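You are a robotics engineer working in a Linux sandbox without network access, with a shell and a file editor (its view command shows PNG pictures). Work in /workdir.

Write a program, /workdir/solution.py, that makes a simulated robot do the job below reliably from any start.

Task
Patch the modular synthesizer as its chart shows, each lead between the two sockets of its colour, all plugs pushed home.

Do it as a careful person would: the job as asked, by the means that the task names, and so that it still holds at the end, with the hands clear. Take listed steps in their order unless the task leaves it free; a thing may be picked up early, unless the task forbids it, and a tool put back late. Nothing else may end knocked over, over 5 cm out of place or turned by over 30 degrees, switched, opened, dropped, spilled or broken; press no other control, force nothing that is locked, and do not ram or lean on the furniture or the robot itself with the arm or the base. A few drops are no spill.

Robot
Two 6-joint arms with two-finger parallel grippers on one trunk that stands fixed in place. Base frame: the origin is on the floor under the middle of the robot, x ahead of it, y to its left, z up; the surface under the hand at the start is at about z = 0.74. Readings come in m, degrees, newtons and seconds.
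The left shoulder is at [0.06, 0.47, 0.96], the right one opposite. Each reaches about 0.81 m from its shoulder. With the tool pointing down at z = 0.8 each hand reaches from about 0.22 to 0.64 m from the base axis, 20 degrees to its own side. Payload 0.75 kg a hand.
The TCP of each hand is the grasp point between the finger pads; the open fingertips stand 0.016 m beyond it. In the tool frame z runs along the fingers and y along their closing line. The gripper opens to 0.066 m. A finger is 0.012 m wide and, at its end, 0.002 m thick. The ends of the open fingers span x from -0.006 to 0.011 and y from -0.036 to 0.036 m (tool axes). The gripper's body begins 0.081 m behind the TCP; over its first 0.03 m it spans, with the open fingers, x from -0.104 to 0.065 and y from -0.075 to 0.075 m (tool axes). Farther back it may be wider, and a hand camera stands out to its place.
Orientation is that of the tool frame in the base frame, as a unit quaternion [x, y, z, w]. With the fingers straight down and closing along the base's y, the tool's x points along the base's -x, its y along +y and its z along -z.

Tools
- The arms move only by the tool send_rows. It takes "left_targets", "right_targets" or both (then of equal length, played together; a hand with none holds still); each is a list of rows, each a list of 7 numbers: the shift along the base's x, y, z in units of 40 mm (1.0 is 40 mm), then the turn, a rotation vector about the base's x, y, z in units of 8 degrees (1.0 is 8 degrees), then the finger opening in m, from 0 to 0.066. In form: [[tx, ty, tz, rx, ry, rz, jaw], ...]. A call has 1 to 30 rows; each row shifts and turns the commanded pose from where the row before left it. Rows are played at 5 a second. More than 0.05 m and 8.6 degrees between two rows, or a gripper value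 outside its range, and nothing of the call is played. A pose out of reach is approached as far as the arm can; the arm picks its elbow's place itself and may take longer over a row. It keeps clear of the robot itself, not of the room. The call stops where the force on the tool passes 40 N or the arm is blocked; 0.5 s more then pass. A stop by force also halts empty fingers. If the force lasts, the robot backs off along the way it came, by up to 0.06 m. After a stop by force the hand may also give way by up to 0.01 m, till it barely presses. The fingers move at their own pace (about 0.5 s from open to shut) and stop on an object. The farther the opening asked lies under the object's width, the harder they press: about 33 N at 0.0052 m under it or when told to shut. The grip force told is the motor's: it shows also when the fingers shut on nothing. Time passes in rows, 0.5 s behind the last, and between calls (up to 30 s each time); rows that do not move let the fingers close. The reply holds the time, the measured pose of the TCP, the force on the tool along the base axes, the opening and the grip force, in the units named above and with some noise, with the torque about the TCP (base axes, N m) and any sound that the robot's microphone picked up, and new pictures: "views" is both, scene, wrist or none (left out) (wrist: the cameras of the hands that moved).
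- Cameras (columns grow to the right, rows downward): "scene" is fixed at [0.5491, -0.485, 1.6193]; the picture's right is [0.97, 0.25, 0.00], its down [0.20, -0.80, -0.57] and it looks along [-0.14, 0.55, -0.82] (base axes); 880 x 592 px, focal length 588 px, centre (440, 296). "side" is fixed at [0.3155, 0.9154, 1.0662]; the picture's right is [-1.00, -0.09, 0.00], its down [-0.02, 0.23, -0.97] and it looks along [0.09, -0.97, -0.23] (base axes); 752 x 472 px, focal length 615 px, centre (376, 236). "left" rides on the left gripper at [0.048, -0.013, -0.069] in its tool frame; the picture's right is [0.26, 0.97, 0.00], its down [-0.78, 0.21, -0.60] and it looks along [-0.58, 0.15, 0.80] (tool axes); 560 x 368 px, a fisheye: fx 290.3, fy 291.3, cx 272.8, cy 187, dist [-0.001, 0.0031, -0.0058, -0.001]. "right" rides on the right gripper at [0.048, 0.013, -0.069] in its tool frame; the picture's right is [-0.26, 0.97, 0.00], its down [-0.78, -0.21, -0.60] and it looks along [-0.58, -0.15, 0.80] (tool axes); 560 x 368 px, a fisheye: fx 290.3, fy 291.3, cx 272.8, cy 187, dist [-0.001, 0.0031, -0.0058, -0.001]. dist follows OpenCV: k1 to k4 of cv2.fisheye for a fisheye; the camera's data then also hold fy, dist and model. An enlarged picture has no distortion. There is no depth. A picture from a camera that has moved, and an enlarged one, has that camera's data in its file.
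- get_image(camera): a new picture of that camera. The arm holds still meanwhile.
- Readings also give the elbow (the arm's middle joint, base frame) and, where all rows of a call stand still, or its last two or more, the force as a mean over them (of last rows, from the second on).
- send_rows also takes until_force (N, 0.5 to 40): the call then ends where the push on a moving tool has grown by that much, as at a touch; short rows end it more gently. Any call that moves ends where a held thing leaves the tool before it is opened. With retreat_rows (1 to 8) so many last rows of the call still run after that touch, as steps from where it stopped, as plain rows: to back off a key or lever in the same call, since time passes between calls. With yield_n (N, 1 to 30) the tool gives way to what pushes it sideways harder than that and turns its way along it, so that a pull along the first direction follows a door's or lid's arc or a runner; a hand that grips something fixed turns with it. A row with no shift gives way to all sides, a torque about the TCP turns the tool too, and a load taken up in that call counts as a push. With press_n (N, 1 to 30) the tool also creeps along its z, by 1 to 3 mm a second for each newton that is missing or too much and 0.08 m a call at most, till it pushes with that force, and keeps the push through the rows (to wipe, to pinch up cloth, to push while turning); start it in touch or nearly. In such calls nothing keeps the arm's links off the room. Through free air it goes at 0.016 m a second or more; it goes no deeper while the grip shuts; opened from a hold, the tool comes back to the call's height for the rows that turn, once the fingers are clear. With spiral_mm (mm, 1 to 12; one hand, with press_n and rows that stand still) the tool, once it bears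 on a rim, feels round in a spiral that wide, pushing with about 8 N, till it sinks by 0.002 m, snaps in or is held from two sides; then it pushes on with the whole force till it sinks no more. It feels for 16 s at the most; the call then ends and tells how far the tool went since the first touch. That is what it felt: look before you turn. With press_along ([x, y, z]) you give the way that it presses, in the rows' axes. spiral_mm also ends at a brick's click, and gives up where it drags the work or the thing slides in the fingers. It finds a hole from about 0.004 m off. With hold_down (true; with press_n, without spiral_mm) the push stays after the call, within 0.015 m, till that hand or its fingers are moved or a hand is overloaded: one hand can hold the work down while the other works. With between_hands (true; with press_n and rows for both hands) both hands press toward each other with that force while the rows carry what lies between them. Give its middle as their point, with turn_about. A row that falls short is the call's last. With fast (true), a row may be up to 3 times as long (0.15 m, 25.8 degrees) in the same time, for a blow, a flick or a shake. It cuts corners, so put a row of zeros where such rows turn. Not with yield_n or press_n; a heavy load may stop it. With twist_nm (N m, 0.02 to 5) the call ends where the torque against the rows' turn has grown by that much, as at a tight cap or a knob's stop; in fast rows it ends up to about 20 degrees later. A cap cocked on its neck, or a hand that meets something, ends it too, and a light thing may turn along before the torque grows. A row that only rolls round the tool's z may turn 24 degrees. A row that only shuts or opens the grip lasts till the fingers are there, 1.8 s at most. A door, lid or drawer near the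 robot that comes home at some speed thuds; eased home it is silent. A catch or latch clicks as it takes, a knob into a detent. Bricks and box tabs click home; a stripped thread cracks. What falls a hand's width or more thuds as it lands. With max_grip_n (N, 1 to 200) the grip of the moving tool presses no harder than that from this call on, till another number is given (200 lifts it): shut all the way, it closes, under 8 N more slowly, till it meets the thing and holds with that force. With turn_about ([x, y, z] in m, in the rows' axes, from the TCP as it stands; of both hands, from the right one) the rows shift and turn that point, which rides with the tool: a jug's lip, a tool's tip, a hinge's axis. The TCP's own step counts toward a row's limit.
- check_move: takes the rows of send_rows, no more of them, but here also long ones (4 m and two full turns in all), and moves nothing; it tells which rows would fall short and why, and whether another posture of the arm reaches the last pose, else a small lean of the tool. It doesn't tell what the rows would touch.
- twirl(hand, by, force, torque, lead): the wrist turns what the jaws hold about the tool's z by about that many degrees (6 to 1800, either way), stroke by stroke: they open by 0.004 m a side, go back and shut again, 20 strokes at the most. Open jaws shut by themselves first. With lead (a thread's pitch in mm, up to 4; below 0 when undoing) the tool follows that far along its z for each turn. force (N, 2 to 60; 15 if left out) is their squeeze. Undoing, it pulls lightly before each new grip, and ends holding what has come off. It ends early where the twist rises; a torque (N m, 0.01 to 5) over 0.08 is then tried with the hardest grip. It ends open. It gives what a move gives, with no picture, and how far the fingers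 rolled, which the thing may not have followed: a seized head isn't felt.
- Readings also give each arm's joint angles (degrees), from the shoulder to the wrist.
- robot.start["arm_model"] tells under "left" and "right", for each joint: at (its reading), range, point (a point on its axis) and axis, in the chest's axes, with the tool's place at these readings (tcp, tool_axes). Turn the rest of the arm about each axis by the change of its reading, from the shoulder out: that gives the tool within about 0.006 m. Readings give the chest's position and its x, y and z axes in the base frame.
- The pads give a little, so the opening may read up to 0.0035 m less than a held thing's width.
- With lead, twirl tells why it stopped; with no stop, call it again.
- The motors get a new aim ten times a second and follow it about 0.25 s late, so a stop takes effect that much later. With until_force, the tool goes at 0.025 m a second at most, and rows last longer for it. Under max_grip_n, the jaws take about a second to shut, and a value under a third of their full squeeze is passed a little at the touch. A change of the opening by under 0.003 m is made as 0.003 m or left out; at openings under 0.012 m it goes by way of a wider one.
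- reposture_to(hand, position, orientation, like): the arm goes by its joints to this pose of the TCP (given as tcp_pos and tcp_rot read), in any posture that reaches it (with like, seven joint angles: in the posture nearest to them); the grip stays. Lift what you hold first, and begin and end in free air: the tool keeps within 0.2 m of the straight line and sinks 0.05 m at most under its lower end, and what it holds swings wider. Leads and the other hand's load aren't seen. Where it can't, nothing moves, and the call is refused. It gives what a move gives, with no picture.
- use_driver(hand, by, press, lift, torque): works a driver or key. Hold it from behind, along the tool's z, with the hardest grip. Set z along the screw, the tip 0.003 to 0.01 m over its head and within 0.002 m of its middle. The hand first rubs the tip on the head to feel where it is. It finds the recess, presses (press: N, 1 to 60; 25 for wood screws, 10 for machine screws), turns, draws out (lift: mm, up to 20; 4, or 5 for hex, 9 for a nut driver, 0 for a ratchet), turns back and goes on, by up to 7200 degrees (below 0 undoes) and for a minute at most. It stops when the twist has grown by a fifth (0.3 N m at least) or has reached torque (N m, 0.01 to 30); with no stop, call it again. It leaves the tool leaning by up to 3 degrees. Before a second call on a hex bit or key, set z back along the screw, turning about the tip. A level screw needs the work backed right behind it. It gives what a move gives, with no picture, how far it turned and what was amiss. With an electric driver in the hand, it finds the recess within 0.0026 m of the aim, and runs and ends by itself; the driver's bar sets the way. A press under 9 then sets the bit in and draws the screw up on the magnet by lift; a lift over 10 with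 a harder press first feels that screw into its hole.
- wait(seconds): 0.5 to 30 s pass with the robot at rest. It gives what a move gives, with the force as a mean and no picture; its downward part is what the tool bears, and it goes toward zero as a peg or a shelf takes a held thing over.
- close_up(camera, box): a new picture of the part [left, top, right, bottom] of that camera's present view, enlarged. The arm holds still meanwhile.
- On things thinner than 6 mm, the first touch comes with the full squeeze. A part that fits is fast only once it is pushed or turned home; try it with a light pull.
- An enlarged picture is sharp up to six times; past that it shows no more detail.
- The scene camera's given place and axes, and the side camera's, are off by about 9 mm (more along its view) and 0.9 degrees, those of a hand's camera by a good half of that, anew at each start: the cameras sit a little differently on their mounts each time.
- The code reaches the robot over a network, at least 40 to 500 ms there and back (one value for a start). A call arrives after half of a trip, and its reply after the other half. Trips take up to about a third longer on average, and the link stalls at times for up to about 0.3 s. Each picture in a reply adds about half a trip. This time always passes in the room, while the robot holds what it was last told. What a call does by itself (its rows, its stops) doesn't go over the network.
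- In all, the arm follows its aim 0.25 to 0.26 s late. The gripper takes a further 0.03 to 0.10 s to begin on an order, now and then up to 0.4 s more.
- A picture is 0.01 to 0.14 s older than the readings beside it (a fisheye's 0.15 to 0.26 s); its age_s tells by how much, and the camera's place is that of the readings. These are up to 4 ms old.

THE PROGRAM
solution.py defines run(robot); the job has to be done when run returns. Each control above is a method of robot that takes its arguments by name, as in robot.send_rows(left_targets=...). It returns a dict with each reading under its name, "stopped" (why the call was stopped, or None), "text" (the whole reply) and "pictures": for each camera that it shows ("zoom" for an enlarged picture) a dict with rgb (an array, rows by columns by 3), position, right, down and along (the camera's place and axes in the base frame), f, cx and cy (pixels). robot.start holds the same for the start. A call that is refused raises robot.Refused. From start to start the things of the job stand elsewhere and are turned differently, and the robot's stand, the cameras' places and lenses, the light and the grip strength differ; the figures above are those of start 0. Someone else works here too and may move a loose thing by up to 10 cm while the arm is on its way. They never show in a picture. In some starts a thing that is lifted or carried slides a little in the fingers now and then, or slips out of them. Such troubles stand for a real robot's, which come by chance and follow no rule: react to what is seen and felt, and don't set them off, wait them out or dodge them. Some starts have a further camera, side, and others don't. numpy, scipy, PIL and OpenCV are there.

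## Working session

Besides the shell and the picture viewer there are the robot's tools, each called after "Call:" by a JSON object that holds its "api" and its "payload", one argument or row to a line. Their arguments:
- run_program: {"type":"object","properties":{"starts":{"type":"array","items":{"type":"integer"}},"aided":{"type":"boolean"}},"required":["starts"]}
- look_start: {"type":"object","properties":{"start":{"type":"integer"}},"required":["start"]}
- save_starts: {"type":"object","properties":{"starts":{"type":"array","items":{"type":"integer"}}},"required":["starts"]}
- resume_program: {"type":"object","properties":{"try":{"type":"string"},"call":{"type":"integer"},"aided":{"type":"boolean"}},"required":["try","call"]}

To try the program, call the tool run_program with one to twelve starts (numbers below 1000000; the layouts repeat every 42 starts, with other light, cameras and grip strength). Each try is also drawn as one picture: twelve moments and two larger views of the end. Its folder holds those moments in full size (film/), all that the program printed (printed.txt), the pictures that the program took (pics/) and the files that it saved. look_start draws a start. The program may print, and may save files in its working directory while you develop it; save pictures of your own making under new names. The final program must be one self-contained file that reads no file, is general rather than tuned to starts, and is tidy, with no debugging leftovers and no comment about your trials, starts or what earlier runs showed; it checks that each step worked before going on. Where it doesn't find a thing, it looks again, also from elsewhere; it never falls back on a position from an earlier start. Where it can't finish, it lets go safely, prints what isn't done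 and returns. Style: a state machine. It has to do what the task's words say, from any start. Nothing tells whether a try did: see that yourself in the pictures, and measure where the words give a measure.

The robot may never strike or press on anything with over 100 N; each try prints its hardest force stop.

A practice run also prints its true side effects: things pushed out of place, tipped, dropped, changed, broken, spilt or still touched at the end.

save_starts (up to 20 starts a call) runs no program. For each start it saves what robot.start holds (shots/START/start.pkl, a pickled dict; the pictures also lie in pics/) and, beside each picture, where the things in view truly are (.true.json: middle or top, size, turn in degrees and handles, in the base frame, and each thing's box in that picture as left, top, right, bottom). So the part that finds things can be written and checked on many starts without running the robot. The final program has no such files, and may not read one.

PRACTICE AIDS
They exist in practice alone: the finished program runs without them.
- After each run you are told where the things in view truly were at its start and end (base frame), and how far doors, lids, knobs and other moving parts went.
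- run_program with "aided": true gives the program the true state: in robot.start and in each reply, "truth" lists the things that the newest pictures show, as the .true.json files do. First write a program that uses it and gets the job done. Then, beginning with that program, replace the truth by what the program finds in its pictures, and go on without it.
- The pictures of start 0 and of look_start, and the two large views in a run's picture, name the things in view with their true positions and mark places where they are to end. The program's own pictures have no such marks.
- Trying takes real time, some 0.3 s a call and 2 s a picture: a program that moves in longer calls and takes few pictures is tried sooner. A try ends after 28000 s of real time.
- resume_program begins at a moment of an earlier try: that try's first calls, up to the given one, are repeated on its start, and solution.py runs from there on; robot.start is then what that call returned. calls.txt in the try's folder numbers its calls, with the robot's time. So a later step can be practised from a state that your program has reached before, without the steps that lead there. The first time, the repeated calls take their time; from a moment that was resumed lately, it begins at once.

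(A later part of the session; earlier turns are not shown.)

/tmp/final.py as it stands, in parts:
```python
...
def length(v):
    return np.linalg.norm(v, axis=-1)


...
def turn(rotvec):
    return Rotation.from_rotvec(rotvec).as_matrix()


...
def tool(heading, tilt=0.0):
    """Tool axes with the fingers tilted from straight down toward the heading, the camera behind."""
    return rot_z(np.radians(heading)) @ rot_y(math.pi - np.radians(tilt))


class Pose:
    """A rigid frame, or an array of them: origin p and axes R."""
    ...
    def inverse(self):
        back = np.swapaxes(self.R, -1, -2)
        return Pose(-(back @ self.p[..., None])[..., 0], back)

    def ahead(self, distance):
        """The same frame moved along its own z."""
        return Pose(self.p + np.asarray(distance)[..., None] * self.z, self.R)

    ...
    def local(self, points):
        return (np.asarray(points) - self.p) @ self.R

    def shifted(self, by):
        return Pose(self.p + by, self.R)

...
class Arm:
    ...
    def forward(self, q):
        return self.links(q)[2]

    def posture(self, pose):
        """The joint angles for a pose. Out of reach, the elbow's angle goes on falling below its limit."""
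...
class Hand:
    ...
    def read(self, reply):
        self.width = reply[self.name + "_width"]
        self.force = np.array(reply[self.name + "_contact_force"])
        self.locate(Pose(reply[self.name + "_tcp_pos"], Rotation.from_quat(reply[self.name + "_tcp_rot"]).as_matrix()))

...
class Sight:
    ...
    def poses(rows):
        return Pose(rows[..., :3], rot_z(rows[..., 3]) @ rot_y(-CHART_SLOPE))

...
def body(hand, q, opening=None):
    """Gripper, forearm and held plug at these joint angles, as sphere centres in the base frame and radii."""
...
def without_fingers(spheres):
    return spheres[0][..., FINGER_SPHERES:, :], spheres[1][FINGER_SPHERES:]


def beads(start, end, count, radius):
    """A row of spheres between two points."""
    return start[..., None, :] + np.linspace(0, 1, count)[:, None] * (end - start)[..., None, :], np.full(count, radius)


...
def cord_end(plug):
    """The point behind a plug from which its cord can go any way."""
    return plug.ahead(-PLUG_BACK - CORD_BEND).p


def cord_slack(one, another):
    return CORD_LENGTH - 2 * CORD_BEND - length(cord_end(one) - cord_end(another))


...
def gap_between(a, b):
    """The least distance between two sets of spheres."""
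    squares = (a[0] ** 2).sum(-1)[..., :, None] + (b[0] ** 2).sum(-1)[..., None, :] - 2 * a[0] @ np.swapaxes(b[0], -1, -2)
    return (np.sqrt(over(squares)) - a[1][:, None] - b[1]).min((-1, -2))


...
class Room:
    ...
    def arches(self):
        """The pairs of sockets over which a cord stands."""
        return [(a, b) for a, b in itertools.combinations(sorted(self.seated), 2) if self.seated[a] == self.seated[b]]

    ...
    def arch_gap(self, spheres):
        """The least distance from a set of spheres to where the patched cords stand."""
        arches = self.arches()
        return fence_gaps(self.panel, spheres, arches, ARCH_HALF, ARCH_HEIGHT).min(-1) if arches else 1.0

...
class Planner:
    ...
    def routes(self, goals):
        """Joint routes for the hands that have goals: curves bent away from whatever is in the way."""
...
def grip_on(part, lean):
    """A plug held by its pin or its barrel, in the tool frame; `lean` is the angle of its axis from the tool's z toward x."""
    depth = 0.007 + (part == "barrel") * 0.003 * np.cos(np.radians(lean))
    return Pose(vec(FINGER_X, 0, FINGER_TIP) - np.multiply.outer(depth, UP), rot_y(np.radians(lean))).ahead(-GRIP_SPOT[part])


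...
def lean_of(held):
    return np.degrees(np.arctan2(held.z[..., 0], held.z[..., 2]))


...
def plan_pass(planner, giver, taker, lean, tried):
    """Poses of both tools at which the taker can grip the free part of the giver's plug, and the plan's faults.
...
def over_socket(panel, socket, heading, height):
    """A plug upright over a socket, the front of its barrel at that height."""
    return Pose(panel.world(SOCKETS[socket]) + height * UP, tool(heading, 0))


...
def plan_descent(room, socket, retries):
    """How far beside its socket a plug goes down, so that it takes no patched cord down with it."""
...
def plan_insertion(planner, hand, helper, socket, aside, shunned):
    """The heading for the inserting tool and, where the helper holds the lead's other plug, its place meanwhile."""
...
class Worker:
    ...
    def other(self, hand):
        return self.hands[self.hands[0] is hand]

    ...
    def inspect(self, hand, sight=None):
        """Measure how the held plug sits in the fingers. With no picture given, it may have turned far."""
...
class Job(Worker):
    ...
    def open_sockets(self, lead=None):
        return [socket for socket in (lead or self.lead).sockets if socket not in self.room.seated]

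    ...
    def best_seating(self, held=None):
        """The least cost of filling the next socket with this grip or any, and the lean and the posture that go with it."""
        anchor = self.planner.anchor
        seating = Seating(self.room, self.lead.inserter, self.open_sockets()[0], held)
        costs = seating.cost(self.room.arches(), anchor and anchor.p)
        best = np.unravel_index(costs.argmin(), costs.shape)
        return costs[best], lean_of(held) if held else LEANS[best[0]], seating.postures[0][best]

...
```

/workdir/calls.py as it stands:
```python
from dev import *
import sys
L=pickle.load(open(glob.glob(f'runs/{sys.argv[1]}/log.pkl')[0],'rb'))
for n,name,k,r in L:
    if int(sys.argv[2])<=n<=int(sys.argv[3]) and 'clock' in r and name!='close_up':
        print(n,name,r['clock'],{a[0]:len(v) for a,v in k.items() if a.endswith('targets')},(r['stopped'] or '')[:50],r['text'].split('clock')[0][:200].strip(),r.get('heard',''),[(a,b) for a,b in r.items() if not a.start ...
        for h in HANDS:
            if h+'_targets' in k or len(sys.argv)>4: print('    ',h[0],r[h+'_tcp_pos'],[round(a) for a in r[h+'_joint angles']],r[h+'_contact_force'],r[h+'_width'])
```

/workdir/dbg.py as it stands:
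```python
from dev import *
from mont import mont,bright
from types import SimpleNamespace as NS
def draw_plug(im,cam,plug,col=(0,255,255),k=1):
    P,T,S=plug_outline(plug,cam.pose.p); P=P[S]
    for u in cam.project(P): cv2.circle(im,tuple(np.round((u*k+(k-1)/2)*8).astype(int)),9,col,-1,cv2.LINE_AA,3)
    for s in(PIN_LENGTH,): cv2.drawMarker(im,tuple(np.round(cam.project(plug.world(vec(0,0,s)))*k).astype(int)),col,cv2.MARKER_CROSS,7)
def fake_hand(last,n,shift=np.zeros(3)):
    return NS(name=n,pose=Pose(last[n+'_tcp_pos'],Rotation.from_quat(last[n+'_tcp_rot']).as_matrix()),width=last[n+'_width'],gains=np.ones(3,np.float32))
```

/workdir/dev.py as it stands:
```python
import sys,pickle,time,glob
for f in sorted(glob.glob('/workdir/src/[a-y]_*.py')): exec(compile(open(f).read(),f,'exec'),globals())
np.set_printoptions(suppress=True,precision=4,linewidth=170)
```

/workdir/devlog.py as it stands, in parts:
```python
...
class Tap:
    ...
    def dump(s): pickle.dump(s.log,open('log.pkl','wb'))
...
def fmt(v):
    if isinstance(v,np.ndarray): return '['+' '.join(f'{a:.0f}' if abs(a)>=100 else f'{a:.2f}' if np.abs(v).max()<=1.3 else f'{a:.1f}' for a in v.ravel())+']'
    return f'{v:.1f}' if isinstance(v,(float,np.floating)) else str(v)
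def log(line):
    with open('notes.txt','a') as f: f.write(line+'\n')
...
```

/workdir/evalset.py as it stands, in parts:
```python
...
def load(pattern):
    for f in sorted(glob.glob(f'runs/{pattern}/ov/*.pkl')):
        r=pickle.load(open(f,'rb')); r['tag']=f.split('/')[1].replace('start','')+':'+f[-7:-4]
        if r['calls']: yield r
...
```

```bash
cd /workdir && python3 calls.py 044_start69 98 118 both; python3 calls.py 044_start66 115 135 both
```

```text
98 send_rows 200.7 {'l': 4}    []
     l [0.3359, -0.0074, 0.9475] [60, 22, 0, 86, 0, 42, 2] [7.2, -11.5, -2.1] 0.0256
     r [0.569, -0.1101, 1.0315] [33, 26, 0, 70, 13, 41, 4] [-1.6, -1.7, -0.4] 0.0048
102 send_rows 209.2 {'r': 23, 'l': 23}    []
     l [0.417, 0.1348, 0.8951] [60, 33, 0, 85, -48, 73, -13] [-4.6, 8.1, 1.4] 0.0285
     r [0.5379, -0.0444, 1.0838] [39, 25, 0, 66, 15, 36, 3] [2.4, 2.1, -6.4] 0.0048
103 send_rows 214.4 {'r': 23, 'l': 23}    []
     l [0.3681, 0.039, 0.9837] [76, 46, 0, 83, -102, 98, -29] [-1.1, 7.5, 4.5] 0.0285
     r [0.4413, 0.0504, 1.0458] [50, 30, 0, 62, 19, 43, 8] [-6.1, -8.4, -2.0] 0.0048
105 send_rows 216.4 {'l': 4}    []
     l [0.3991, 0.0512, 0.9935] [72, 45, 0, 83, -104, 96, -28] [3.6, -13.7, -7.0] 0.0285
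     r [0.4414, 0.0506, 1.0458] [50, 30, 0, 62, 19, 43, 8] [-5.2, -8.2, -1.5] 0.0048
107 send_rows 218.2 {'l': 3}    []
     l [0.4168, 0.0558, 0.9991] [70, 45, 0, 82, -105, 95, -29] [-1.5, 1.3, -5.8] 0.0285
     r [0.4414, 0.0507, 1.0458] [50, 30, 0, 62, 19, 43, 8] [-5.0, -7.0, -0.8] 0.0048
109 send_rows 219.9 {'l': 2}    []
     l [0.4168, 0.0553, 0.9999] [70, 45, 0, 82, -105, 95, -29] [3.5, -7.8, -2.7] 0.0128
     r [0.4418, 0.0506, 1.0459] [50, 30, 0, 62, 19, 43, 8] [-4.9, -6.3, 0.0] 0.0048
110 send_rows 221.0 {'r': 1}    []
     l [0.4169, 0.0555, 1.0004] [70, 45, 0, 82, -105, 95, -29] [2.0, -8.3, -0.3] 0.0125
     r [0.4413, 0.0509, 1.0458] [50, 30, 0, 61, 19, 43, 8] [-11.7, -13.6, -5.3] 0.0259
111 send_rows 222.6 {'r': 5}    []
     l [0.417, 0.0554, 1.0009] [70, 45, 0, 82, -105, 95, -29] [0.8, -1.9, -0.7] 0.0125
     r [0.4261, 0.0144, 1.0848] [48, 21, 0, 69, 20, 45, 6] [11.2, 14.0, 2.9] 0.0259
113 send_rows 227.3 {'r': 18}    []
     l [0.4171, 0.0551, 1.0025] [70, 45, 0, 82, -105, 95, -29] [1.4, -6.5, -7.0] 0.0125
     r [0.3289, -0.324, 1.0309] [29, -14, 0, 111, -1, 77, 28] [7.8, 5.2, 1.8] 0.0259
114 send_rows 232.3 {'l': 22}    []
     l [0.4387, 0.1168, 0.8887] [59, 39, 0, 77, -49, 75, -16] [1.5, -6.4, -8.8] 0.0125
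     r [0.3283, -0.3246, 1.0307] [29, -14, 0, 111, -1, 77, 28] [6.2, 4.2, 0.0] 0.0259
115 send_rows 237.4 {'l': 22}   pop []
     l [0.4349, 0.0368, 0.9272] [49, 32, 0, 71, 0, 56, 0] [0.6, -1.8, -7.5] 0.0125
     r [0.3278, -0.325, 1.0305] [29, -14, 0, 111, -1, 77, 28] [5.3, 3.4, 0.2] 0.0259
117 send_rows 239.9 {'l': 6}    []
     l [0.4324, 0.039, 0.8888] [48, 28, 0, 89, 5, 30, -5] [11.5, -12.7, -3.3] 0.0125
     r [0.3276, -0.325, 1.0302] [29, -14, 0, 111, -1, 77, 28] [4.9, 3.7, 0.3] 0.0259
118 send_rows 241.1 {'l': 3}    []
     l [0.4316, 0.0375, 0.8885] [48, 29, 0, 88, 6, 31, -6] [-9.0, 10.3, 0.4] 0.0125
     r [0.3276, -0.3251, 1.0302] [29, -14, 0, 111, -1, 77, 28] [4.4, 3.5, 0.2] 0.0259
115 send_rows 257.4 {'l': 4}    []
     l [0.4541, 0.008, 0.9533] [50, 32, 0, 69, 0, 47, 0] [10.7, -12.5, -2.1] 0.0256
     r [0.3899, -0.2387, 0.9509] [36, 14, 0, 92, -1, 78, 4] [-0.9, -1.3, 1.2] 0.0048
119 send_rows 266.8 {'r': 21, 'l': 21}    []
     l [0.5246, 0.1293, 0.9254] [26, 33, 0, 75, 39, 55, 13] [13.0, -6.5, -3.3] 0.0288
     r [0.3398, -0.069, 0.992] [48, 18, 0, 82, 18, 69, 4] [-6.0, -7.0, -1.1] 0.0048
120 send_rows 271.8 {'r': 21, 'l': 21}    []
     l [0.3648, -0.0021, 0.9325] [38, 40, 0, 81, 78, 72, 26] [-5.3, 4.8, 2.5] 0.0288
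     r [0.3036, -0.0698, 0.9227] [55, 23, 0, 86, 9, 69, 6] [-1.9, -4.4, 2.2] 0.0048
122 send_rows 274.1 {'l': 4}    []
     l [0.3392, -0.0286, 0.9132] [42, 44, 0, 80, 82, 71, 24] [-8.5, 8.6, 3.9] 0.0288
     r [0.3035, -0.0698, 0.9224] [55, 23, 0, 86, 9, 69, 6] [-2.4, -2.9, 2.2] 0.0048
124 send_rows 276.2 {'l': 3}    []
     l [0.3326, -0.0446, 0.9076] [43, 46, 0, 77, 83, 70, 24] [-8.1, 8.6, 4.0] 0.0288
     r [0.3036, -0.0701, 0.9221] [55, 23, 0, 86, 9, 69, 6] [-1.7, -3.5, 1.8] 0.0048
126 send_rows 278.3 {'l': 2}    []
     l [0.3332, -0.0454, 0.9078] [43, 46, 0, 77, 83, 70, 24] [-3.3, 4.0, 3.3] 0.0126
     r [0.3028, -0.0697, 0.9216] [55, 23, 0, 86, 9, 69, 6] [-1.9, -2.3, 1.5] 0.0048
127 send_rows 279.4 {'r': 1}    []
     l [0.3333, -0.0455, 0.9076] [43, 46, 0, 77, 83, 70, 24] [-3.1, 3.1, 2.8] 0.0126
     r [0.3024, -0.0702, 0.9218] [55, 23, 0, 86, 9, 69, 6] [-5.6, -8.6, -0.3] 0.0258
128 send_rows 281.2 {'r': 5}    []
     l [0.3333, -0.0455, 0.9074] [43, 46, 0, 77, 83, 70, 24] [-2.0, 3.6, 2.9] 0.0126
     r [0.3124, -0.0781, 0.9735] [53, 20, 0, 79, 9, 78, 6] [1.7, 1.9, -6.5] 0.0258
130 send_rows 285.2 {'r': 13}    []
     l [0.3333, -0.0457, 0.9075] [44, 46, 0, 77, 83, 70, 24] [-2.9, 2.9, 2.6] 0.0126
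     r [0.3339, -0.3251, 1.0243] [30, -13, 0, 111, -4, 76, 28] [8.3, 4.7, 2.9] 0.0258
131 send_rows 289.8 {'l': 19}    []
     l [0.3342, -0.0649, 0.8658] [51, 51, 0, 55, 41, 69, 15] [-9.1, 11.9, 0.8] 0.0126
     r [0.3335, -0.3253, 1.0241] [30, -13, 0, 111, -4, 76, 28] [5.9, 3.7, 1.3] 0.0258
132 send_rows 294.4 {'l': 19}   pop []
     l [0.3944, -0.1099, 0.9329] [60, 55, 0, 30, -1, 68, 0] [-11.5, 19.8, -3.4] 0.0126
     r [0.3333, -0.3256, 1.0241] [30, -13, 0, 111, -4, 76, 28] [6.3, 2.8, 0.3] 0.0258
134 send_rows 296.4 {'l': 4}    []
     l [0.3925, -0.1026, 0.8838] [61, 52, 0, 44, -4, 57, 6] [14.2, -24.2, -2.3] 0.0126
     r [0.3332, -0.3257, 1.0242] [30, -13, 0, 111, -4, 76, 28] [4.0, 2.8, 0.9] 0.0258
135 send_rows 297.8 {'l': 3}    []
     l [0.3965, -0.1051, 0.893] [60, 52, 0, 43, -3, 57, 4] [-7.7, 13.9, -3.2] 0.0126
     r [0.3332, -0.3257, 1.0242] [30, -13, 0, 111, -4, 76, 28] [5.5, 2.9, 0.3] 0.0258
```

```bash
cd /workdir && cat > t81.py <<'E'
import pickle,sys,glob,collections
from devlog import *
class Refused(Exception): pass
C=collections.Counter(); out=[]
for d in sorted(glob.glob('runs/03[2-9]_start*')+glob.glob('runs/044*')):
    try: log=pickle.load(open(d+'/log.pkl','rb')); L=open(d+'/notes.txt').read().splitlines()
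    except Exception: continue
    states=[(int(l.split()[0]),l.split()[1],l.split()[2]) for l in L if l[0].isdigit()]
    for n,name,k,r in log:
        h=r.get('heard')
        if h:
            C[str(h)]+=1
            if 'snap'!=h: print(d[5:],n,h,[s for s in states if s[0]<n][-1])
    for i,(n,name,col) in enumerate(states):
        if name=='insert' and states[i-1][1] in('hand_over','catch'):
            try: j=pickle.load(open(f'{d}/cp/{n}.pkl','rb'))[0]
            except Exception as e: continue
            h=j.lead.inserter; o=j.other(h); poses={k:k.pose for k in j.hands}; tr=[]; ev=''
            for e in log:
                if e[0]<=n: continue
                if e[1]!='send_rows': break
                m=len(next(v for k,v in e[2].items() if 'targets' in k))
                for k in range(m):
                    for hh in j.hands:
                        if hh.name+'_targets' in e[2]:
                            r=np.array(e[2][hh.name+'_targets'][k]); poses[hh]=Pose(poses[hh].p+0.04*r[:3],turn(np.radians(8*r[3:6]))@poses[hh].R)
                    if h.name+'_targets' in e[2]:
                        a,b=poses[h]@h.held,(poses[o]@o.held if o.hold else j.planner.anchor)
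                        tr.append((*a.local(cord_end(b))*1e3,cord_slack(a,b)*1e3,*poses[h].local(cord_end(b))*1e3,1e3*gap_between(beads(cord_end(a),cord_end(b),20,0.002),without_fingers(body(h,h.arm.posture(poses[h])))),*a.p*1e3))
                if 'pop' in str(e[3].get('heard')): ev+='pop '
                if e[3]['stopped']: ev+='stop '; break
            if tr: out.append(dict(run=d[5:],n=n,col=col,hand=h.name,second=not o.hold,tr=np.array(tr),ev=ev,lean=lean_of(h.held),q=np.degrees(h.q)))
print(C); pickle.dump(out,open('/tmp/routes.pkl','wb'))
E
python3 t81.py
```

```text
032_start14 852 thud (849, 'recover', 'blue')
033_start50 511 thud (510, 'lay_down', 'orange')
038_start45 758 thud, thud (757, 'catch', 'blue')
044_start66 132 pop (129, 'insert', 'purple')
044_start69 115 pop (112, 'insert', 'white')
044_start69 134 thud (128, 'push_home', 'white')
Counter({'snap': 773, 'thud': 3, 'pop': 2, 'thud, thud': 1})
```

```bash
cd /workdir && cat > t82.py <<'E'
import pickle,numpy as np,sys
np.set_printoptions(suppress=True,linewidth=170)
R=pickle.load(open('/tmp/routes.pkl','rb'))
for r in R:
    if r['ev']:
        print(r['run'],r['n'],r['col'],r['hand'],r['second'],r['ev'],r['lean'].round(),r['q'].round())
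        if r['run'].startswith('044'): print(r['tr'][::4].round().astype(int))
E
python3 t82.py
```

```text
032_start21 745 white right True stop  26.0 [ 44.  57.  49. 105.  40.  50.]
033_start21 137 white left True stop  24.0 [  72.   40.   92. -101.   92.  -19.]
039_start60 608 yellow left False stop  30.0 [49. -2. 89. 15. 65. -5.]
044_start64 222 white right True stop  23.0 [52. 51. 60. 81. 33. 48.]
[[ -94   30 -202   29 -154   27 -125    1  401  174  932]
 [ -98   15 -201   29 -157   12 -122    0  398  173  925]
 [-100  -33 -194   31 -156  -36 -115    9  395  169  913]
 [ -77  -93 -175   34 -127  -95 -106   33  401  165  901]
 [ -50 -120 -157   37  -94 -123 -100   29  409  161  892]
 [ -39 -126 -152   39  -83 -129  -99   28  412  160  888]
 [ -44 -116 -157   43  -89 -118 -102   28  412  158  872]
 [ -21 -129 -145   44  -63 -131 -100   22  420  157  871]
 [  31 -133 -115   51   -3 -135  -93   10  443  150  871]
 [  88 -110  -82   54   62 -111  -86   17  471  145  882]
 [ 115  -82  -66   55   93  -83  -82   24  490  142  893]
 [ 121  -73  -62   55   99  -74  -81   25  495  141  896]
 [ 138  -65  -46   42  122  -66  -73   25  498  143  922]
 [ 143  -23  -47   50  125  -24  -76    9  520  136  921]
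 [ 133   70  -46   44  116   69  -73    6  564  121  957]
 [  66  155  -63   28   48  154  -64   25  613   88 1000]
 [   3  193  -70    3  -13  192  -45   33  642   54 1034]
 [ -10  195  -70    1  -25  194  -40   35  647   46 1035]]
044_start66 129 purple left True pop  26.0 [43. 45. 78. 82. 71. 25.]
[[ -80  -84 -157   49 -129  -81  -84   37  305  -59  917]
 [ -80  -70 -172   47 -135  -66  -97   27  297  -61  902]
 [ -90  -12 -189   44 -151   -8 -106    7  289  -65  878]
 [ -91   45 -176   48 -145   49  -93   24  298  -68  862]
 [ -89   63 -165   50 -139   66  -85   33  303  -69  859]
 [ -96   89 -148   42 -138   92  -65   38  303  -75  879]
 [ -80  110 -126   47 -113  113  -52   38  317  -78  866]
 [ -43  140  -47   48  -45  141    3   38  353  -90  880]
 [  -8  134   17   37   15  134   45   38  380 -101  904]
 [   1  130   31   33   29  129   54   38  386 -103  911]]
044_start66 265 white right True stop  24.0 [56. 49. 63. 73. 37. 75.]
[[ -70  102 -187   23 -131  100 -121   31  338  181  912]
 [ -75   91 -192   24 -137   89 -123   26  336  183  904]
 [ -97   53 -199   24 -160   50 -121   12  336  186  898]
 [-110  -18 -199   23 -171  -21 -114    9  339  190  891]
 [ -93  -92 -183   21 -149  -94 -106   33  349  195  890]
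 [ -64 -132 -164   20 -115 -134 -100   33  360  197  893]
 [ -50 -144 -156   19  -98 -147  -97   31  365  198  894]
 [ -50 -155 -147   15  -94 -157  -89   32  367  199  909]
 [ -32 -156 -144   19  -77 -158  -94   28  374  199  898]
 [  16 -167 -117   21  -22 -169  -89   19  393  199  904]
 [  92 -150  -78   20   64 -151  -85   18  424  197  919]
 [ 151  -83  -46   23  130  -83  -81   27  465  187  939]
 [ 164  -15  -35   28  146  -16  -78    7  500  173  955]
 [ 162   14  -34   30  144   13  -76    0  516  165  961]
 [ 173   21  -26   17  158   20  -73    1  515  164  982]
 [ 158   56  -31   24  142   55  -72    2  537  151  984]
 [  99  147  -38   16   85  146  -55   30  592  103 1010]
 [ -46  156   10   16  -27  156   48   35  617   -1  985]
 [ -84   35   66   35  -38   35  116   35  542  -58  944]
 [ -94  -56   57   30  -51  -56  113   35  485  -95  925]
 [ -99  -90   45   22  -60  -89  105   35  463 -112  920]]
044_start69 112 white left True pop  24.0 [  71.   45.   82. -107.   93.  -27.]
[[ -87   51 -169   53 -135   53  -93   25  432   53 1018]
 [ -87   48 -178   47 -139   51 -101   20  445   69 1005]
 [ -90   36 -193   37 -147   39 -114   10  462  103  961]
 [-102    0 -195   33 -159    3 -111    7  462  121  913]
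 [-108  -28 -183   36 -160  -25  -98   17  455  120  891]
 [-109  -34 -178   37 -159  -32  -94   20  453  118  887]
 [-112  -49 -170   36 -159  -47  -85   28  455  116  889]
 [-108  -79 -139   44 -143  -77  -59   39  447  101  879]
 [ -83 -112  -71   56  -93 -111   -7   39  434   67  878]
 [ -44 -117   -3   56  -30 -117   39   39  430   32  897]
 [ -25 -110   23   51   -2 -111   56   39  431   19  909]]
044_start70 244 orange right True stop  25.0 [ 58.  36.  99. 119.  65.   9.]
[[ -76   80 -194   28 -138   76 -124   20  207  106  974]
 [ -86   65 -204   21 -152   62 -129   12  195  109  966]
 [-105   26 -214   14 -172   22 -129    2  175  108  933]
 [-118  -48 -202   10 -179  -52 -112   19  169  101  914]
 [-114  -98 -177   10 -164 -101  -90   35  175   95  916]
 [-111 -109 -169   10 -158 -112  -83   35  177   94  917]
 [-101 -164 -157  -17 -143 -167  -76   35  166  104  944]
 [ -75 -196  -96  -16  -95 -198  -31   35  184   87  959]
 [ -83 -141   30    6  -50 -140   86   35  250    4  968]
 [-105  -43   65   21  -56  -41  126   35  318  -64  951]
 [-113  -16   63   23  -64  -15  127   35  339  -82  944]]
```

```bash
cd /workdir && cat > t82.py <<'E'
import pickle,numpy as np,sys
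np.set_printoptions(suppress=True,linewidth=170)
R=pickle.load(open('/tmp/routes.pkl','rb'))
for second in (True,False):
    rows=[]; tot=0
    for r in R:
        if r['second']!=second: continue
        t=r['tr']; tot+=1
        ks=np.flatnonzero(np.sign(t[1:,1])!=np.sign(t[:-1,1]))
        for k in ks:
            if t[k,2]<-20 or t[k,0]>0:
                rows.append((np.degrees(np.arctan2(-t[k,0],-t[k,2]-67)),r['run'],r['col'],r['hand'],r['ev'],*t[0,:4],*t[k,[0,2,3,6,7]],np.abs(t[:k+1,1]).max(),np.abs(t[k:,1]).max(),t[:,3].min()))
    rows.sort(); print(second,tot,len(rows))
    for r in rows[:70 if second else 25]: print('%4.0f %s %-6s %-5s %-5s start %4.0f %4.0f %4.0f (%3.0f) cross %4.0f %4.0f (%3.0f) toolz %4.0f gap %3.0f  before %3.0f after %3.0f minslack %3.0f'%r)
    print(np.histogram([r[0] for r in rows],range(-180,181,15))[0])
E
python3 t82.py
```

```text
True 387 236
-101 044_start66 white  right stop  start  -70  102 -187 ( 23) cross  164  -34 ( 29) toolz  -77 gap   4  before 168 after 177 minslack  13
 -99 044_start64 white  right stop  start  -94   30 -202 ( 29) cross  145  -45 ( 49) toolz  -76 gap   3  before 134 after 195 minslack   1
  26 039_start60 white  right       start  -55   50 -218 ( 28) cross  -79 -230 ( 14) toolz -153 gap -13  before  50 after 159 minslack  14
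  31 038_start29 purple left        start  -69  -41 -175 ( 61) cross  -75 -191 ( 51) toolz -107 gap   6  before  41 after 116 minslack  51
  36 032_start20 white  right       start  -68   46 -206 ( 35) cross -105 -211 ( 18) toolz -127 gap   1  before  46 after 168 minslack   0
  36 038_start46 orange left        start  -64  -68 -195 ( 37) cross -106 -213 ( 15) toolz -128 gap   2  before  68 after 163 minslack   1
  36 033_start21 white  left  stop  start  -91   29 -164 ( 60) cross  -97 -199 ( 32) toolz -116 gap   5  before  29 after 119 minslack   8
  36 038_start23 white  left        start  -89   26 -175 ( 54) cross  -92 -192 ( 41) toolz -117 gap   0  before  26 after 118 minslack  39
  36 032_start20 purple left        start  -83  -76 -151 ( 56) cross  -90 -189 ( 44) toolz -102 gap  13  before  77 after 134 minslack  41
  36 044_start66 purple left  pop   start  -80  -84 -157 ( 49) cross  -90 -189 ( 44) toolz -106 gap   7  before  85 after 141 minslack  33
  37 044_start70 orange right stop  start  -76   80 -194 ( 28) cross -110 -214 ( 12) toolz -127 gap   2  before  80 after 199 minslack -17
  37 044_start64 white  right stop  start  -94   30 -202 ( 29) cross -100 -200 ( 30) toolz -121 gap  -0  before  30 after 195 minslack   1
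  39 044_start69 white  left  pop   start  -87   51 -169 ( 53) cross -102 -195 ( 33) toolz -111 gap   7  before  51 after 118 minslack  33
  39 033_start23 white  left        start  -82   60 -182 ( 43) cross -101 -191 ( 36) toolz -106 gap  10  before  60 after 113 minslack  35
  39 044_start66 white  right stop  start  -70  102 -187 ( 23) cross -109 -201 ( 23) toolz -116 gap   6  before 102 after 177 minslack  13
  39 038_start43 yellow right       start  -61  101 -164 ( 43) cross -115 -207 ( 14) toolz -107 gap  16  before 101 after 110 minslack  14
  40 032_start17 red    left        start  -95  -17 -189 ( 41) cross  -96 -183 ( 45) toolz -102 gap  10  before  17 after  87 minslack  41
  41 032_start12 purple left        start  -73  -33 -164 ( 70) cross  -83 -161 ( 70) toolz  -90 gap  11  before  33 after 138 minslack  36
  42 039_start62 white  left        start  -88   39 -165 ( 59) cross -112 -193 ( 27) toolz -106 gap  13  before  39 after 111 minslack  15
  42 038_start26 white  right       start  -82   79 -196 ( 24) cross -120 -202 ( 15) toolz -111 gap  12  before  79 after 167 minslack   3
  42 033_start27 white  left        start  -70   43 -193 ( 46) cross -105 -185 ( 38) toolz -101 gap  13  before  43 after 114 minslack  31
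  42 039_start58 blue   left        start  -69  -89 -183 ( 34) cross -122 -203 ( 14) toolz -111 gap  13  before  89 after 104 minslack  11
  42 039_start54 purple left        start  -79  -49 -191 ( 41) cross -110 -188 ( 32) toolz -106 gap  10  before  49 after 141 minslack   8
  43 038_start43 purple left        start  -59  -51 -168 ( 68) cross  -90 -165 ( 62) toolz  -82 gap  21  before  51 after 117 minslack  34
  43 044_start68 blue   right       start  -64   63 -213 ( 24) cross -131 -209 (  3) toolz -114 gap  13  before  63 after 117 minslack   0
  43 033_start50 white  right       start  -86   93 -189 ( 20) cross -130 -207 (  5) toolz -113 gap  13  before  93 after 150 minslack  -2
  43 044_start68 white  right       start  -79   62 -212 ( 20) cross -122 -199 ( 16) toolz -108 gap  13  before  62 after 187 minslack  -0
  44 032_start19 white  left        start  -88   63 -163 ( 51) cross -114 -184 ( 33) toolz  -91 gap  21  before  63 after 133 minslack  26
  45 032_start19 yellow left        start -128  -15 -156 ( 40) cross -123 -192 ( 20) toolz -102 gap  16  before  19 after 106 minslack  15
  45 044_start65 yellow left        start -124    1 -133 ( 56) cross -120 -188 ( 26) toolz  -97 gap  19  before  37 after  78 minslack  20
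  45 032_start19 yellow left        start -128  -15 -156 ( 40) cross -128 -195 ( 15) toolz -103 gap  17  before  19 after 106 minslack  15
  45 044_start67 red    left        start -106   -8 -180 ( 41) cross -109 -175 ( 42) toolz  -95 gap  15  before   8 after  94 minslack  41
  46 032_start19 blue   left        start  -83  -44 -188 ( 42) cross -123 -184 ( 26) toolz  -99 gap  16  before  51 after 112 minslack  26
  46 044_start65 white  left        start  -73   58 -178 ( 51) cross -102 -164 ( 55) toolz  -83 gap  20  before  58 after 108 minslack  41
  47 044_start87 red    left        start  -66  -49 -199 ( 41) cross -119 -177 ( 34) toolz  -79 gap  29  before  49 after  74 minslack  33
  47 032_start19 yellow left        start -128  -15 -156 ( 40) cross -131 -188 ( 17) toolz  -95 gap  21  before  19 after 106 minslack  15
  47 044_start71 white  right       start  -82   70 -197 ( 27) cross -120 -178 ( 33) toolz  -90 gap  20  before  70 after 165 minslack   3
  48 032_start14 blue   left        start  -77  -75 -172 ( 46) cross -124 -180 ( 28) toolz  -78 gap  30  before  75 after 101 minslack  27
  48 039_start52 white  left        start -120  -19 -116 ( 65) cross -108 -164 ( 51) toolz  -80 gap  23  before  19 after 113 minslack  43
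  49 033_start50 yellow left        start -117   14 -173 ( 37) cross -120 -171 ( 37) toolz  -85 gap  22  before  14 after 128 minslack  21
  50 033_start24 red    left        start  -85  -60 -183 ( 40) cross -133 -180 ( 21) toolz  -78 gap  29  before  60 after  74 minslack  18
  51 039_start56 white  left        start -100   53 -103 ( 77) cross -118 -163 ( 44) toolz  -80 gap  25  before  56 after 119 minslack  43
  51 044_start71 purple left        start -105  -73 -119 ( 58) cross  -97 -145 ( 72) toolz  -64 gap  31  before  75 after 115 minslack  50
  52 032_start11 white  left        start -107    5 -152 ( 59) cross -110 -154 ( 56) toolz  -72 gap  28  before   5 after 127 minslack  43
  52 039_start51 white  left        start -136   57 -139 ( 32) cross -144 -181 ( 12) toolz  -84 gap  28  before  57 after 114 minslack  12
  52 033_start24 purple left        start  -90  -85 -108 ( 65) cross -103 -146 ( 66) toolz  -63 gap  33  before  85 after 129 minslack  43
  53 032_start19 yellow left        start -128  -15 -156 ( 40) cross -127 -164 ( 37) toolz  -75 gap  29  before  15 after 106 minslack  15
  53 039_start58 red    left        start -111   -5 -166 ( 47) cross -116 -155 ( 51) toolz  -79 gap  23  before   5 after  88 minslack  47
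  54 032_start18 yellow left        start -100   57 -135 ( 62) cross -112 -150 ( 57) toolz  -69 gap  29  before  59 after  89 minslack  53
  54 032_start12 yellow left        start  -91   77 -138 ( 57) cross -123 -156 ( 44) toolz  -67 gap  33  before  79 after  89 minslack  34
  54 032_start13 white  left        start -116   61 -161 ( 35) cross -139 -167 ( 25) toolz  -79 gap  27  before  61 after 132 minslack  25
  55 044_start70 white  left        start  -98   71 -106 ( 69) cross -119 -150 ( 50) toolz  -65 gap  33  before  73 after 128 minslack  31
  55 032_start12 red    left        start -105  -46 -160 ( 49) cross -127 -154 ( 42) toolz  -67 gap  32  before  46 after 134 minslack  10
  55 044_start85 yellow right       start  -88  118 -124 ( 38) cross -163 -179 ( -2) toolz  -62 gap  38  before 156 after  71 minslack  -2
  56 039_start59 purple left        start  -89  -27 -175 ( 53) cross -114 -145 ( 58) toolz  -61 gap  35  before  27 after 114 minslack  49
  57 044_start68 orange right       start  -76   56 -192 ( 39) cross -124 -148 ( 47) toolz  -61 gap  35  before  61 after 110 minslack  25
  57 032_start17 purple left        start  -80  -54 -144 ( 73) cross  -99 -131 ( 77) toolz  -58 gap  35  before  54 after 115 minslack  47
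  58 039_start52 white  left        start -120  -19 -116 ( 65) cross -115 -140 ( 59) toolz  -55 gap  38  before  19 after 113 minslack  43
  58 038_start45 yellow left        start -121   22 -179 ( 30) cross -112 -138 ( 64) toolz  -54 gap  39  before  29 after  52 minslack  27
  58 038_start29 red    left        start -155   22 -111 ( 34) cross  -97 -127 ( 82) toolz  -47 gap  37  before  67 after  84 minslack  34
  58 032_start15 yellow left        start  -90  107 -134 ( 41) cross -122 -143 ( 52) toolz  -58 gap  36  before 114 after  93 minslack  30
  58 033_start24 yellow left        start -131   52 -159 ( 28) cross -131 -148 ( 42) toolz  -54 gap  39  before  52 after  61 minslack  24
  58 038_start45 yellow left        start -121   22 -179 ( 30) cross -112 -136 ( 64) toolz  -53 gap  39  before  29 after  52 minslack  27
  59 032_start14 white  left        start  -75   97 -124 ( 61) cross -114 -137 ( 62) toolz  -53 gap  38  before  97 after 114 minslack  49
  59 044_start86 yellow left        start -121   51 -153 ( 39) cross -168 -169 ( -1) toolz  -61 gap  37  before  51 after 124 minslack  -8
  59 044_start69 red    left        start -107  -64 -134 ( 54) cross -126 -143 ( 48) toolz  -53 gap  37  before  64 after  81 minslack  48
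  59 038_start45 yellow left        start -121   22 -179 ( 30) cross -111 -134 ( 66) toolz  -51 gap  39  before  29 after  52 minslack  27
  59 032_start10 blue   left        start  -77  -74 -198 ( 27) cross -158 -162 ( 11) toolz  -60 gap  36  before  74 after  85 minslack   7
  60 032_start15 red    left        start -142   -1 -137 ( 38) cross -131 -144 ( 44) toolz  -56 gap  37  before   5 after  80 minslack  38
  60 032_start9 red    left        start  -63  -55 -169 ( 64) cross -103 -128 ( 76) toolz  -40 gap  41  before  55 after  70 minslack  64
[ 0  0  0  0  0  2  0  0  0  0  0  0  0  1 28 41 48 46 49 19  2  0  0  0]
False 399 264
  11 032_start9 orange right       start  -94   68 -214 (  8) cross  -36 -248 ( 12) toolz -162 gap -16  before  68 after  68 minslack   8
  11 039_start60 yellow left  stop  start  -87  -66 -225 (  4) cross  -40 -265 ( -6) toolz -186 gap -26  before  66 after 102 minslack  -6
  15 039_start56 yellow left        start  -65   29 -229 ( 19) cross  -46 -237 ( 20) toolz -153 gap -16  before  29 after 163 minslack  18
  15 038_start27 yellow left        start  -80   32 -227 ( 15) cross  -41 -216 ( 42) toolz -138 gap -16  before  32 after  66 minslack  12
  22 044_start68 yellow left        start  -75   37 -232 ( 10) cross  -69 -242 (  8) toolz -147 gap  -6  before  37 after 147 minslack   6
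  22 033_start27 white  left        start  -60  -45 -221 ( 24) cross  -73 -252 ( -4) toolz -162 gap  -7  before  62 after 135 minslack  -6
  22 044_start67 yellow left        start  -74   23 -234 ( 12) cross  -70 -241 (  8) toolz -149 gap  -7  before  23 after 157 minslack   4
  22 039_start51 blue   left        start  -77   25 -234 ( 10) cross  -69 -238 ( 11) toolz -147 gap  -5  before  25 after 158 minslack   9
  22 039_start54 orange right       start  -77  -32 -203 ( 36) cross  -68 -232 ( 18) toolz -117 gap  15  before  32 after 139 minslack  17
  23 032_start12 orange left        start  -62  -35 -219 ( 28) cross  -64 -217 ( 33) toolz -110 gap  15  before  35 after 118 minslack  28
  24 044_start71 red    left        start  -91   27 -231 (  6) cross  -74 -232 ( 15) toolz -131 gap   2  before  27 after 141 minslack   6
  24 039_start61 yellow left        start  -86   20 -226 ( 14) cross  -75 -233 ( 14) toolz -137 gap  -1  before  20 after 149 minslack  14
  24 044_start70 blue   left        start  -71   15 -210 ( 35) cross  -68 -216 ( 33) toolz -123 gap   2  before  15 after 153 minslack  13
  25 038_start63 purple right       start  -96   99 -242 (-26) cross  -78 -239 (  7) toolz -139 gap  -0  before  99 after 143 minslack -26
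  26 044_start67 purple right       start  -92   37 -225 (  9) cross  -77 -227 ( 18) toolz -127 gap   5  before  37 after 141 minslack   9
  26 039_start53 purple right       start  -91  -32 -234 (  3) cross  -78 -229 ( 16) toolz -137 gap  -3  before  32 after  95 minslack   3
  26 038_start27 yellow left        start  -80   32 -227 ( 15) cross  -72 -214 ( 32) toolz -121 gap   3  before  32 after  66 minslack  12
  27 039_start56 purple right       start  -90   30 -212 ( 23) cross  -74 -215 ( 31) toolz  -88 gap  30  before  30 after 100 minslack  12
  27 044_start70 yellow left        start  -82   26 -224 ( 17) cross  -80 -227 ( 17) toolz -127 gap   5  before  26 after 139 minslack  16
  27 039_start55 red    left        start  -80    7 -225 ( 19) cross  -78 -223 ( 22) toolz -125 gap   4  before   7 after 164 minslack  19
  27 044_start87 red    left        start  -88   38 -203 ( 29) cross  -74 -212 ( 33) toolz -121 gap   3  before  38 after 165 minslack  15
  28 039_start58 red    left        start  -83   14 -216 ( 25) cross  -79 -218 ( 25) toolz -123 gap   6  before  14 after 158 minslack  24
  28 032_start11 purple right       start  -91   78 -221 (  1) cross  -80 -220 ( 24) toolz -126 gap   5  before  83 after 148 minslack   1
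  28 038_start63 red    left        start  -68   33 -211 ( 33) cross  -71 -201 ( 43) toolz -110 gap   9  before  33 after 129 minslack  20
  28 038_start16 red    left        start  -81   25 -216 ( 25) cross  -70 -199 ( 46) toolz -112 gap   5  before  25 after 166 minslack  13
[ 0  0  0  0  0  0  0  0  0  0  0  0  2 37 91 52 37 25 17  3  0  0  0  0]
```

```bash
cd /workdir && rm -rf src_c14 && cp -r src src_c14 && cat > t83.py <<'E'
"replay second-plug hand-over + insert planning: python3 t83.py part nparts [tag]"
import pickle,sys,glob,inspect
from devlog import *
class Refused(Exception): pass
R=[r for r in pickle.load(open('/tmp/routes.pkl','rb')) if r['second'] and r['run'][:3] in('039','044')]
def worst(t):
    ks=np.flatnonzero(np.sign(t[1:,1])!=np.sign(t[:-1,1])); return min([t[k,6] if t[k,0]<0 else -999 for k in ks],default=999)
R.sort(key=lambda r:worst(r['tr'])); R=R[:24]+R[24::6]
part,nparts=int(sys.argv[1]),int(sys.argv[2])
def put(h,q): h.q=q; h.pose=h.arm.forward(q)
for r in R[part::nparts]:
    d='runs/'+r['run']; L=open(d+'/notes.txt').read().splitlines()
    n=[int(l.split()[0]) for l in L if l[0].isdigit() and l.split()[1]=='hand_over' and int(l.split()[0])<r['n']][-1]
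    j=pickle.load(open(f'{d}/cp/{n}.pkl','rb'))[0]; P=j.planner; taker=j.lead.inserter; giver=j.other(taker); t0=time.time()
    _,lean,onward=j.best_seating()
    args=(P,giver,taker,lean,[]) if len(inspect.signature(plan_pass).parameters)==5 else (P,giver,taker,lean,onward,[])
    give,take,f0=plan_pass(*args); taker.jaw=0.028
    routes,f1=P.routes({giver:giver.arm.posture(give),taker:taker.arm.posture(take.ahead(-0.055))})
    way=max(length(np.diff(q,axis=0)).sum() for q in routes.values())
    put(taker,taker.arm.posture(take)); taker.hold,taker.held,taker.width,taker.jaw='barrel',grip_on('barrel',lean),0.0125,0; giver.hold=None
    put(giver,giver.arm.posture(Pose((0.33,0.33*SIDE[giver.name],1.02),tool(0,5))))
    socket=j.open_sockets()[0]; aside=plan_descent(j.room,socket,0)
    heading,_,f2=plan_insertion(P,taker,giver,socket,aside,[])
    hover=over_socket(j.room.panel,socket,heading,HOVER).shifted(aside)
    routes,f3=P.routes({taker:taker.arm.posture(hover@taker.held.inverse())})
    q=routes[taker]; q=np.array([np.interp(np.linspace(0,20,101),range(21),a) for a in q.T]).T
    poses=taker.arm.forward(q); a=poses@taker.held; e=cord_end(P.anchor)
    t=np.array([(*a[k].local(e)*1e3,0,*poses[k].local(e)*1e3) for k in range(101)])
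    print('%s %-6s %-5s was %4.0f now %4.0f | pass %4.1f route %4.1f (%.1f) ins %4.1f route %4.1f (%.1f) slack %3.0f low %3.0f at %s %.0fs'%(r['run'],r['col'],r['hand'],worst(r['tr']),worst(t),f0,f1,way,f2,f3,length(np.diff(q,axis=0)).sum(),1e3*cord_slack(a,P.anchor).min(),1e3*j.room.arch_gap(body(taker,q)).min() if j.room.arches() else 999,fmt(a[0].p*1e3),time.time()-t0),flush=True)
E
(python3 t83.py 0 2 > /tmp/old0.txt & python3 t83.py 1 2 > /tmp/old1.txt; wait); cat /tmp/old0.txt /tmp/old1.txt | sort -k5,5n
```

```text
044_start64 white  right was -999 now  144 | pass  0.0 route  0.0 (1.8) ins  0.0 route  9.5 (2.9) slack  11 low  18 at [380 163 927] 7s
044_start66 white  right was -999 now -131 | pass  0.0 route  0.0 (2.3) ins  0.0 route  9.3 (3.7) slack  10 low  15 at [396 194 984] 7s
039_start60 white  right was -153 now  -44 | pass  0.0 route  0.0 (1.8) ins  0.0 route  8.1 (3.9) slack  10 low  17 at [379 132 898] 6s
044_start70 orange right was -127 now  999 | pass  0.0 route  0.0 (2.7) ins  0.0 route  0.0 (2.0) slack  20 low  48 at [207 66.8 923] 5s
044_start68 blue   right was -114 now  999 | pass  0.0 route  0.0 (2.2) ins  0.0 route  0.0 (2.2) slack  25 low  25 at [223 -71.5 1016] 6s
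039_start58 blue   left  was -111 now  999 | pass  0.0 route  0.0 (2.1) ins  0.0 route  0.0 (2.0) slack  32 low  26 at [276 -91.8 934] 6s
044_start69 white  left  was -111 now    8 | pass  0.0 route  0.0 (1.7) ins  0.0 route  0.0 (1.9) slack  21 low 999 at [462 25.3 950] 4s
044_start68 white  right was -108 now  140 | pass  0.0 route  0.0 (1.9) ins  0.0 route  3.6 (3.7) slack  12 low  21 at [416 142 923] 5s
039_start54 purple left  was -106 now  -42 | pass  0.0 route  0.0 (1.5) ins  0.0 route  0.0 (1.7) slack  50 low  48 at [343 -33.6 910] 5s
039_start62 white  left  was -106 now  -70 | pass  0.0 route  0.0 (2.4) ins  0.0 route  0.0 (2.2) slack  25 low 999 at [447 13.2 1035] 4s
044_start66 purple left  was -106 now  -77 | pass  0.0 route  0.0 (1.6) ins  0.0 route  0.0 (1.7) slack  35 low 999 at [296 -59.2 922] 3s
044_start65 yellow left  was  -97 now  -70 | pass  0.0 route  0.0 (2.7) ins  0.0 route  0.0 (2.4) slack  22 low  26 at [423 105 1021] 5s
044_start67 red    left  was  -95 now  -32 | pass  0.0 route  0.0 (1.5) ins  0.0 route  0.0 (2.0) slack  38 low  19 at [250 65.0 927] 6s
044_start71 white  right was  -90 now  137 | pass  0.0 route  0.0 (2.5) ins  0.0 route  7.9 (3.1) slack  12 low  20 at [393 159 952] 6s
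039_start51 white  left  was  -84 now  -94 | pass  0.0 route  0.0 (2.3) ins  0.0 route  0.0 (2.1) slack  20 low 999 at [402 73.5 1035] 3s
044_start65 white  left  was  -83 now  -48 | pass  0.0 route  0.0 (2.1) ins  0.0 route  0.0 (1.8) slack  47 low 999 at [431 34.8 995] 3s
039_start52 white  left  was  -80 now  -92 | pass  0.0 route  0.0 (2.3) ins  0.0 route  0.0 (2.0) slack  43 low 999 at [429 25.7 976] 4s
039_start56 white  left  was  -80 now -102 | pass  0.0 route  0.0 (2.3) ins  0.0 route  0.0 (2.3) slack  23 low 999 at [497 68.5 1046] 3s
039_start58 red    left  was  -79 now  999 | pass  0.0 route  0.5 (1.4) ins  0.0 route  0.0 (1.9) slack  27 low  20 at [340 115 955] 3s
044_start87 red    left  was  -79 now  -33 | pass  0.0 route  0.0 (1.8) ins  0.0 route  0.0 (2.0) slack  63 low  23 at [264 -35.2 927] 3s
044_start70 white  left  was  -65 now  -29 | pass  0.0 route  0.5 (2.3) ins  0.0 route  0.0 (2.2) slack  33 low 999 at [449 54.6 1048] 2s
044_start71 purple left  was  -64 now -123 | pass  0.0 route  1.2 (1.6) ins  0.0 route  0.8 (1.8) slack  38 low 999 at [339 -114 900] 1s
044_start85 yellow right was  -62 now  999 | pass  0.0 route  0.0 (2.5) ins  0.0 route  0.0 (2.1) slack  13 low  24 at [237 172 989] 5s
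039_start59 purple left  was  -61 now  -25 | pass  0.0 route  0.0 (1.5) ins  0.0 route  0.0 (1.7) slack  31 low  48 at [336 20.5 898] 5s
044_start86 yellow left  was  -61 now  -62 | pass  0.0 route  0.0 (2.5) ins  0.0 route  2.3 (2.3) slack  43 low  24 at [440 86.4 1038] 4s
044_start84 red    left  was  -46 now  -29 | pass  0.0 route  0.0 (2.8) ins  0.0 route  0.0 (2.8) slack  27 low  19 at [519 115 1043] 6s
044_start67 yellow left  was  -30 now  -13 | pass  0.0 route  0.0 (1.6) ins  0.0 route  3.0 (1.6) slack  44 low  26 at [175 6.3 945] 4s
039_start56 orange left  was  -19 now   96 | pass  0.0 route  0.0 (2.7) ins  0.0 route  0.0 (1.3) slack  32 low  17 at [234 -144 965] 5s
044_start68 red    left  was    2 now   -6 | pass  0.0 route  0.0 (2.3) ins  0.0 route  0.0 (2.3) slack  19 low  24 at [437 53.0 1006] 5s
039_start55 purple right was   16 now   23 | pass  0.0 route  0.0 (3.1) ins  0.0 route  1.1 (2.9) slack  12 low  15 at [560 13.1 1036] 5s
039_start57 red    left  was   23 now  -14 | pass  0.0 route  1.0 (1.3) ins  0.0 route  0.0 (2.0) slack  26 low  20 at [347 116 940] 3s
039_start52 pink   right was   36 now   76 | pass  0.0 route  0.0 (1.6) ins  0.0 route  0.0 (2.2) slack  27 low  23 at [573 -19.1 1025] 5s
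039_start55 orange left  was   55 now  -77 | pass  0.0 route  0.0 (2.0) ins  0.0 route  0.0 (2.3) slack  26 low  18 at [420 66.0 1013] 5s
039_start57 orange right was   65 now   90 | pass  0.1 route  0.0 (2.0) ins  0.0 route  0.0 (2.3) slack  13 low  21 at [451 94.5 1039] 5s
039_start54 orange right was   75 now   89 | pass  0.0 route  0.0 (2.3) ins  0.0 route  0.0 (1.6) slack  12 low  20 at [327 50.1 993] 5s
044_start85 blue   left  was   81 now   -5 | pass  0.0 route  0.0 (2.8) ins  0.0 route  1.0 (2.2) slack  10 low  20 at [131 -188 953] 6s
044_start84 pink   right was   86 now  -31 | pass  0.0 route  0.0 (2.8) ins  0.0 route  0.0 (1.7) slack  28 low  23 at [258 -115 926] 5s
044_start87 orange right was   96 now   39 | pass  0.0 route  0.0 (2.0) ins  0.0 route  0.0 (2.5) slack  28 low  21 at [466 90.9 1028] 5s
039_start62 purple right was  123 now  140 | pass  0.0 route  0.9 (2.6) ins  0.0 route  0.0 (3.7) slack  15 low  16 at [196 16.6 907] 5s
039_start53 blue   left  was  999 now  109 | pass  0.0 route  0.0 (1.6) ins  0.0 route  0.0 (2.4) slack  21 low  28 at [210 -119 966] 5s
039_start56 blue   left  was  999 now  999 | pass  0.0 route  0.0 (2.4) ins  0.0 route  0.0 (1.9) slack  23 low  28 at [208 -9.1 922] 6s
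039_start59 orange left  was  999 now   83 | pass  0.0 route  0.0 (1.2) ins  0.0 route  0.0 (1.7) slack  18 low  16 at [321 -233 896] 3s
039_start61 orange left  was  999 now  108 | pass  0.0 route  0.0 (2.6) ins  0.0 route  0.0 (2.6) slack  11 low  16 at [386 28.3 1040] 5s
044_start67 white  left  was  999 now  999 | pass  0.0 route  2.1 (2.5) ins  0.0 route  0.0 (2.4) slack  21 low 999 at [442 59.6 978] 2s
044_start70 blue   left  was  999 now   66 | pass  0.0 route  0.0 (1.8) ins  0.0 route  0.0 (2.6) slack  14 low  23 at [238 -156 948] 6s
044_start86 blue   left  was  999 now  999 | pass  0.0 route  0.0 (2.9) ins  0.0 route  0.0 (2.5) slack  12 low  25 at [260 -159 976] 6s
```

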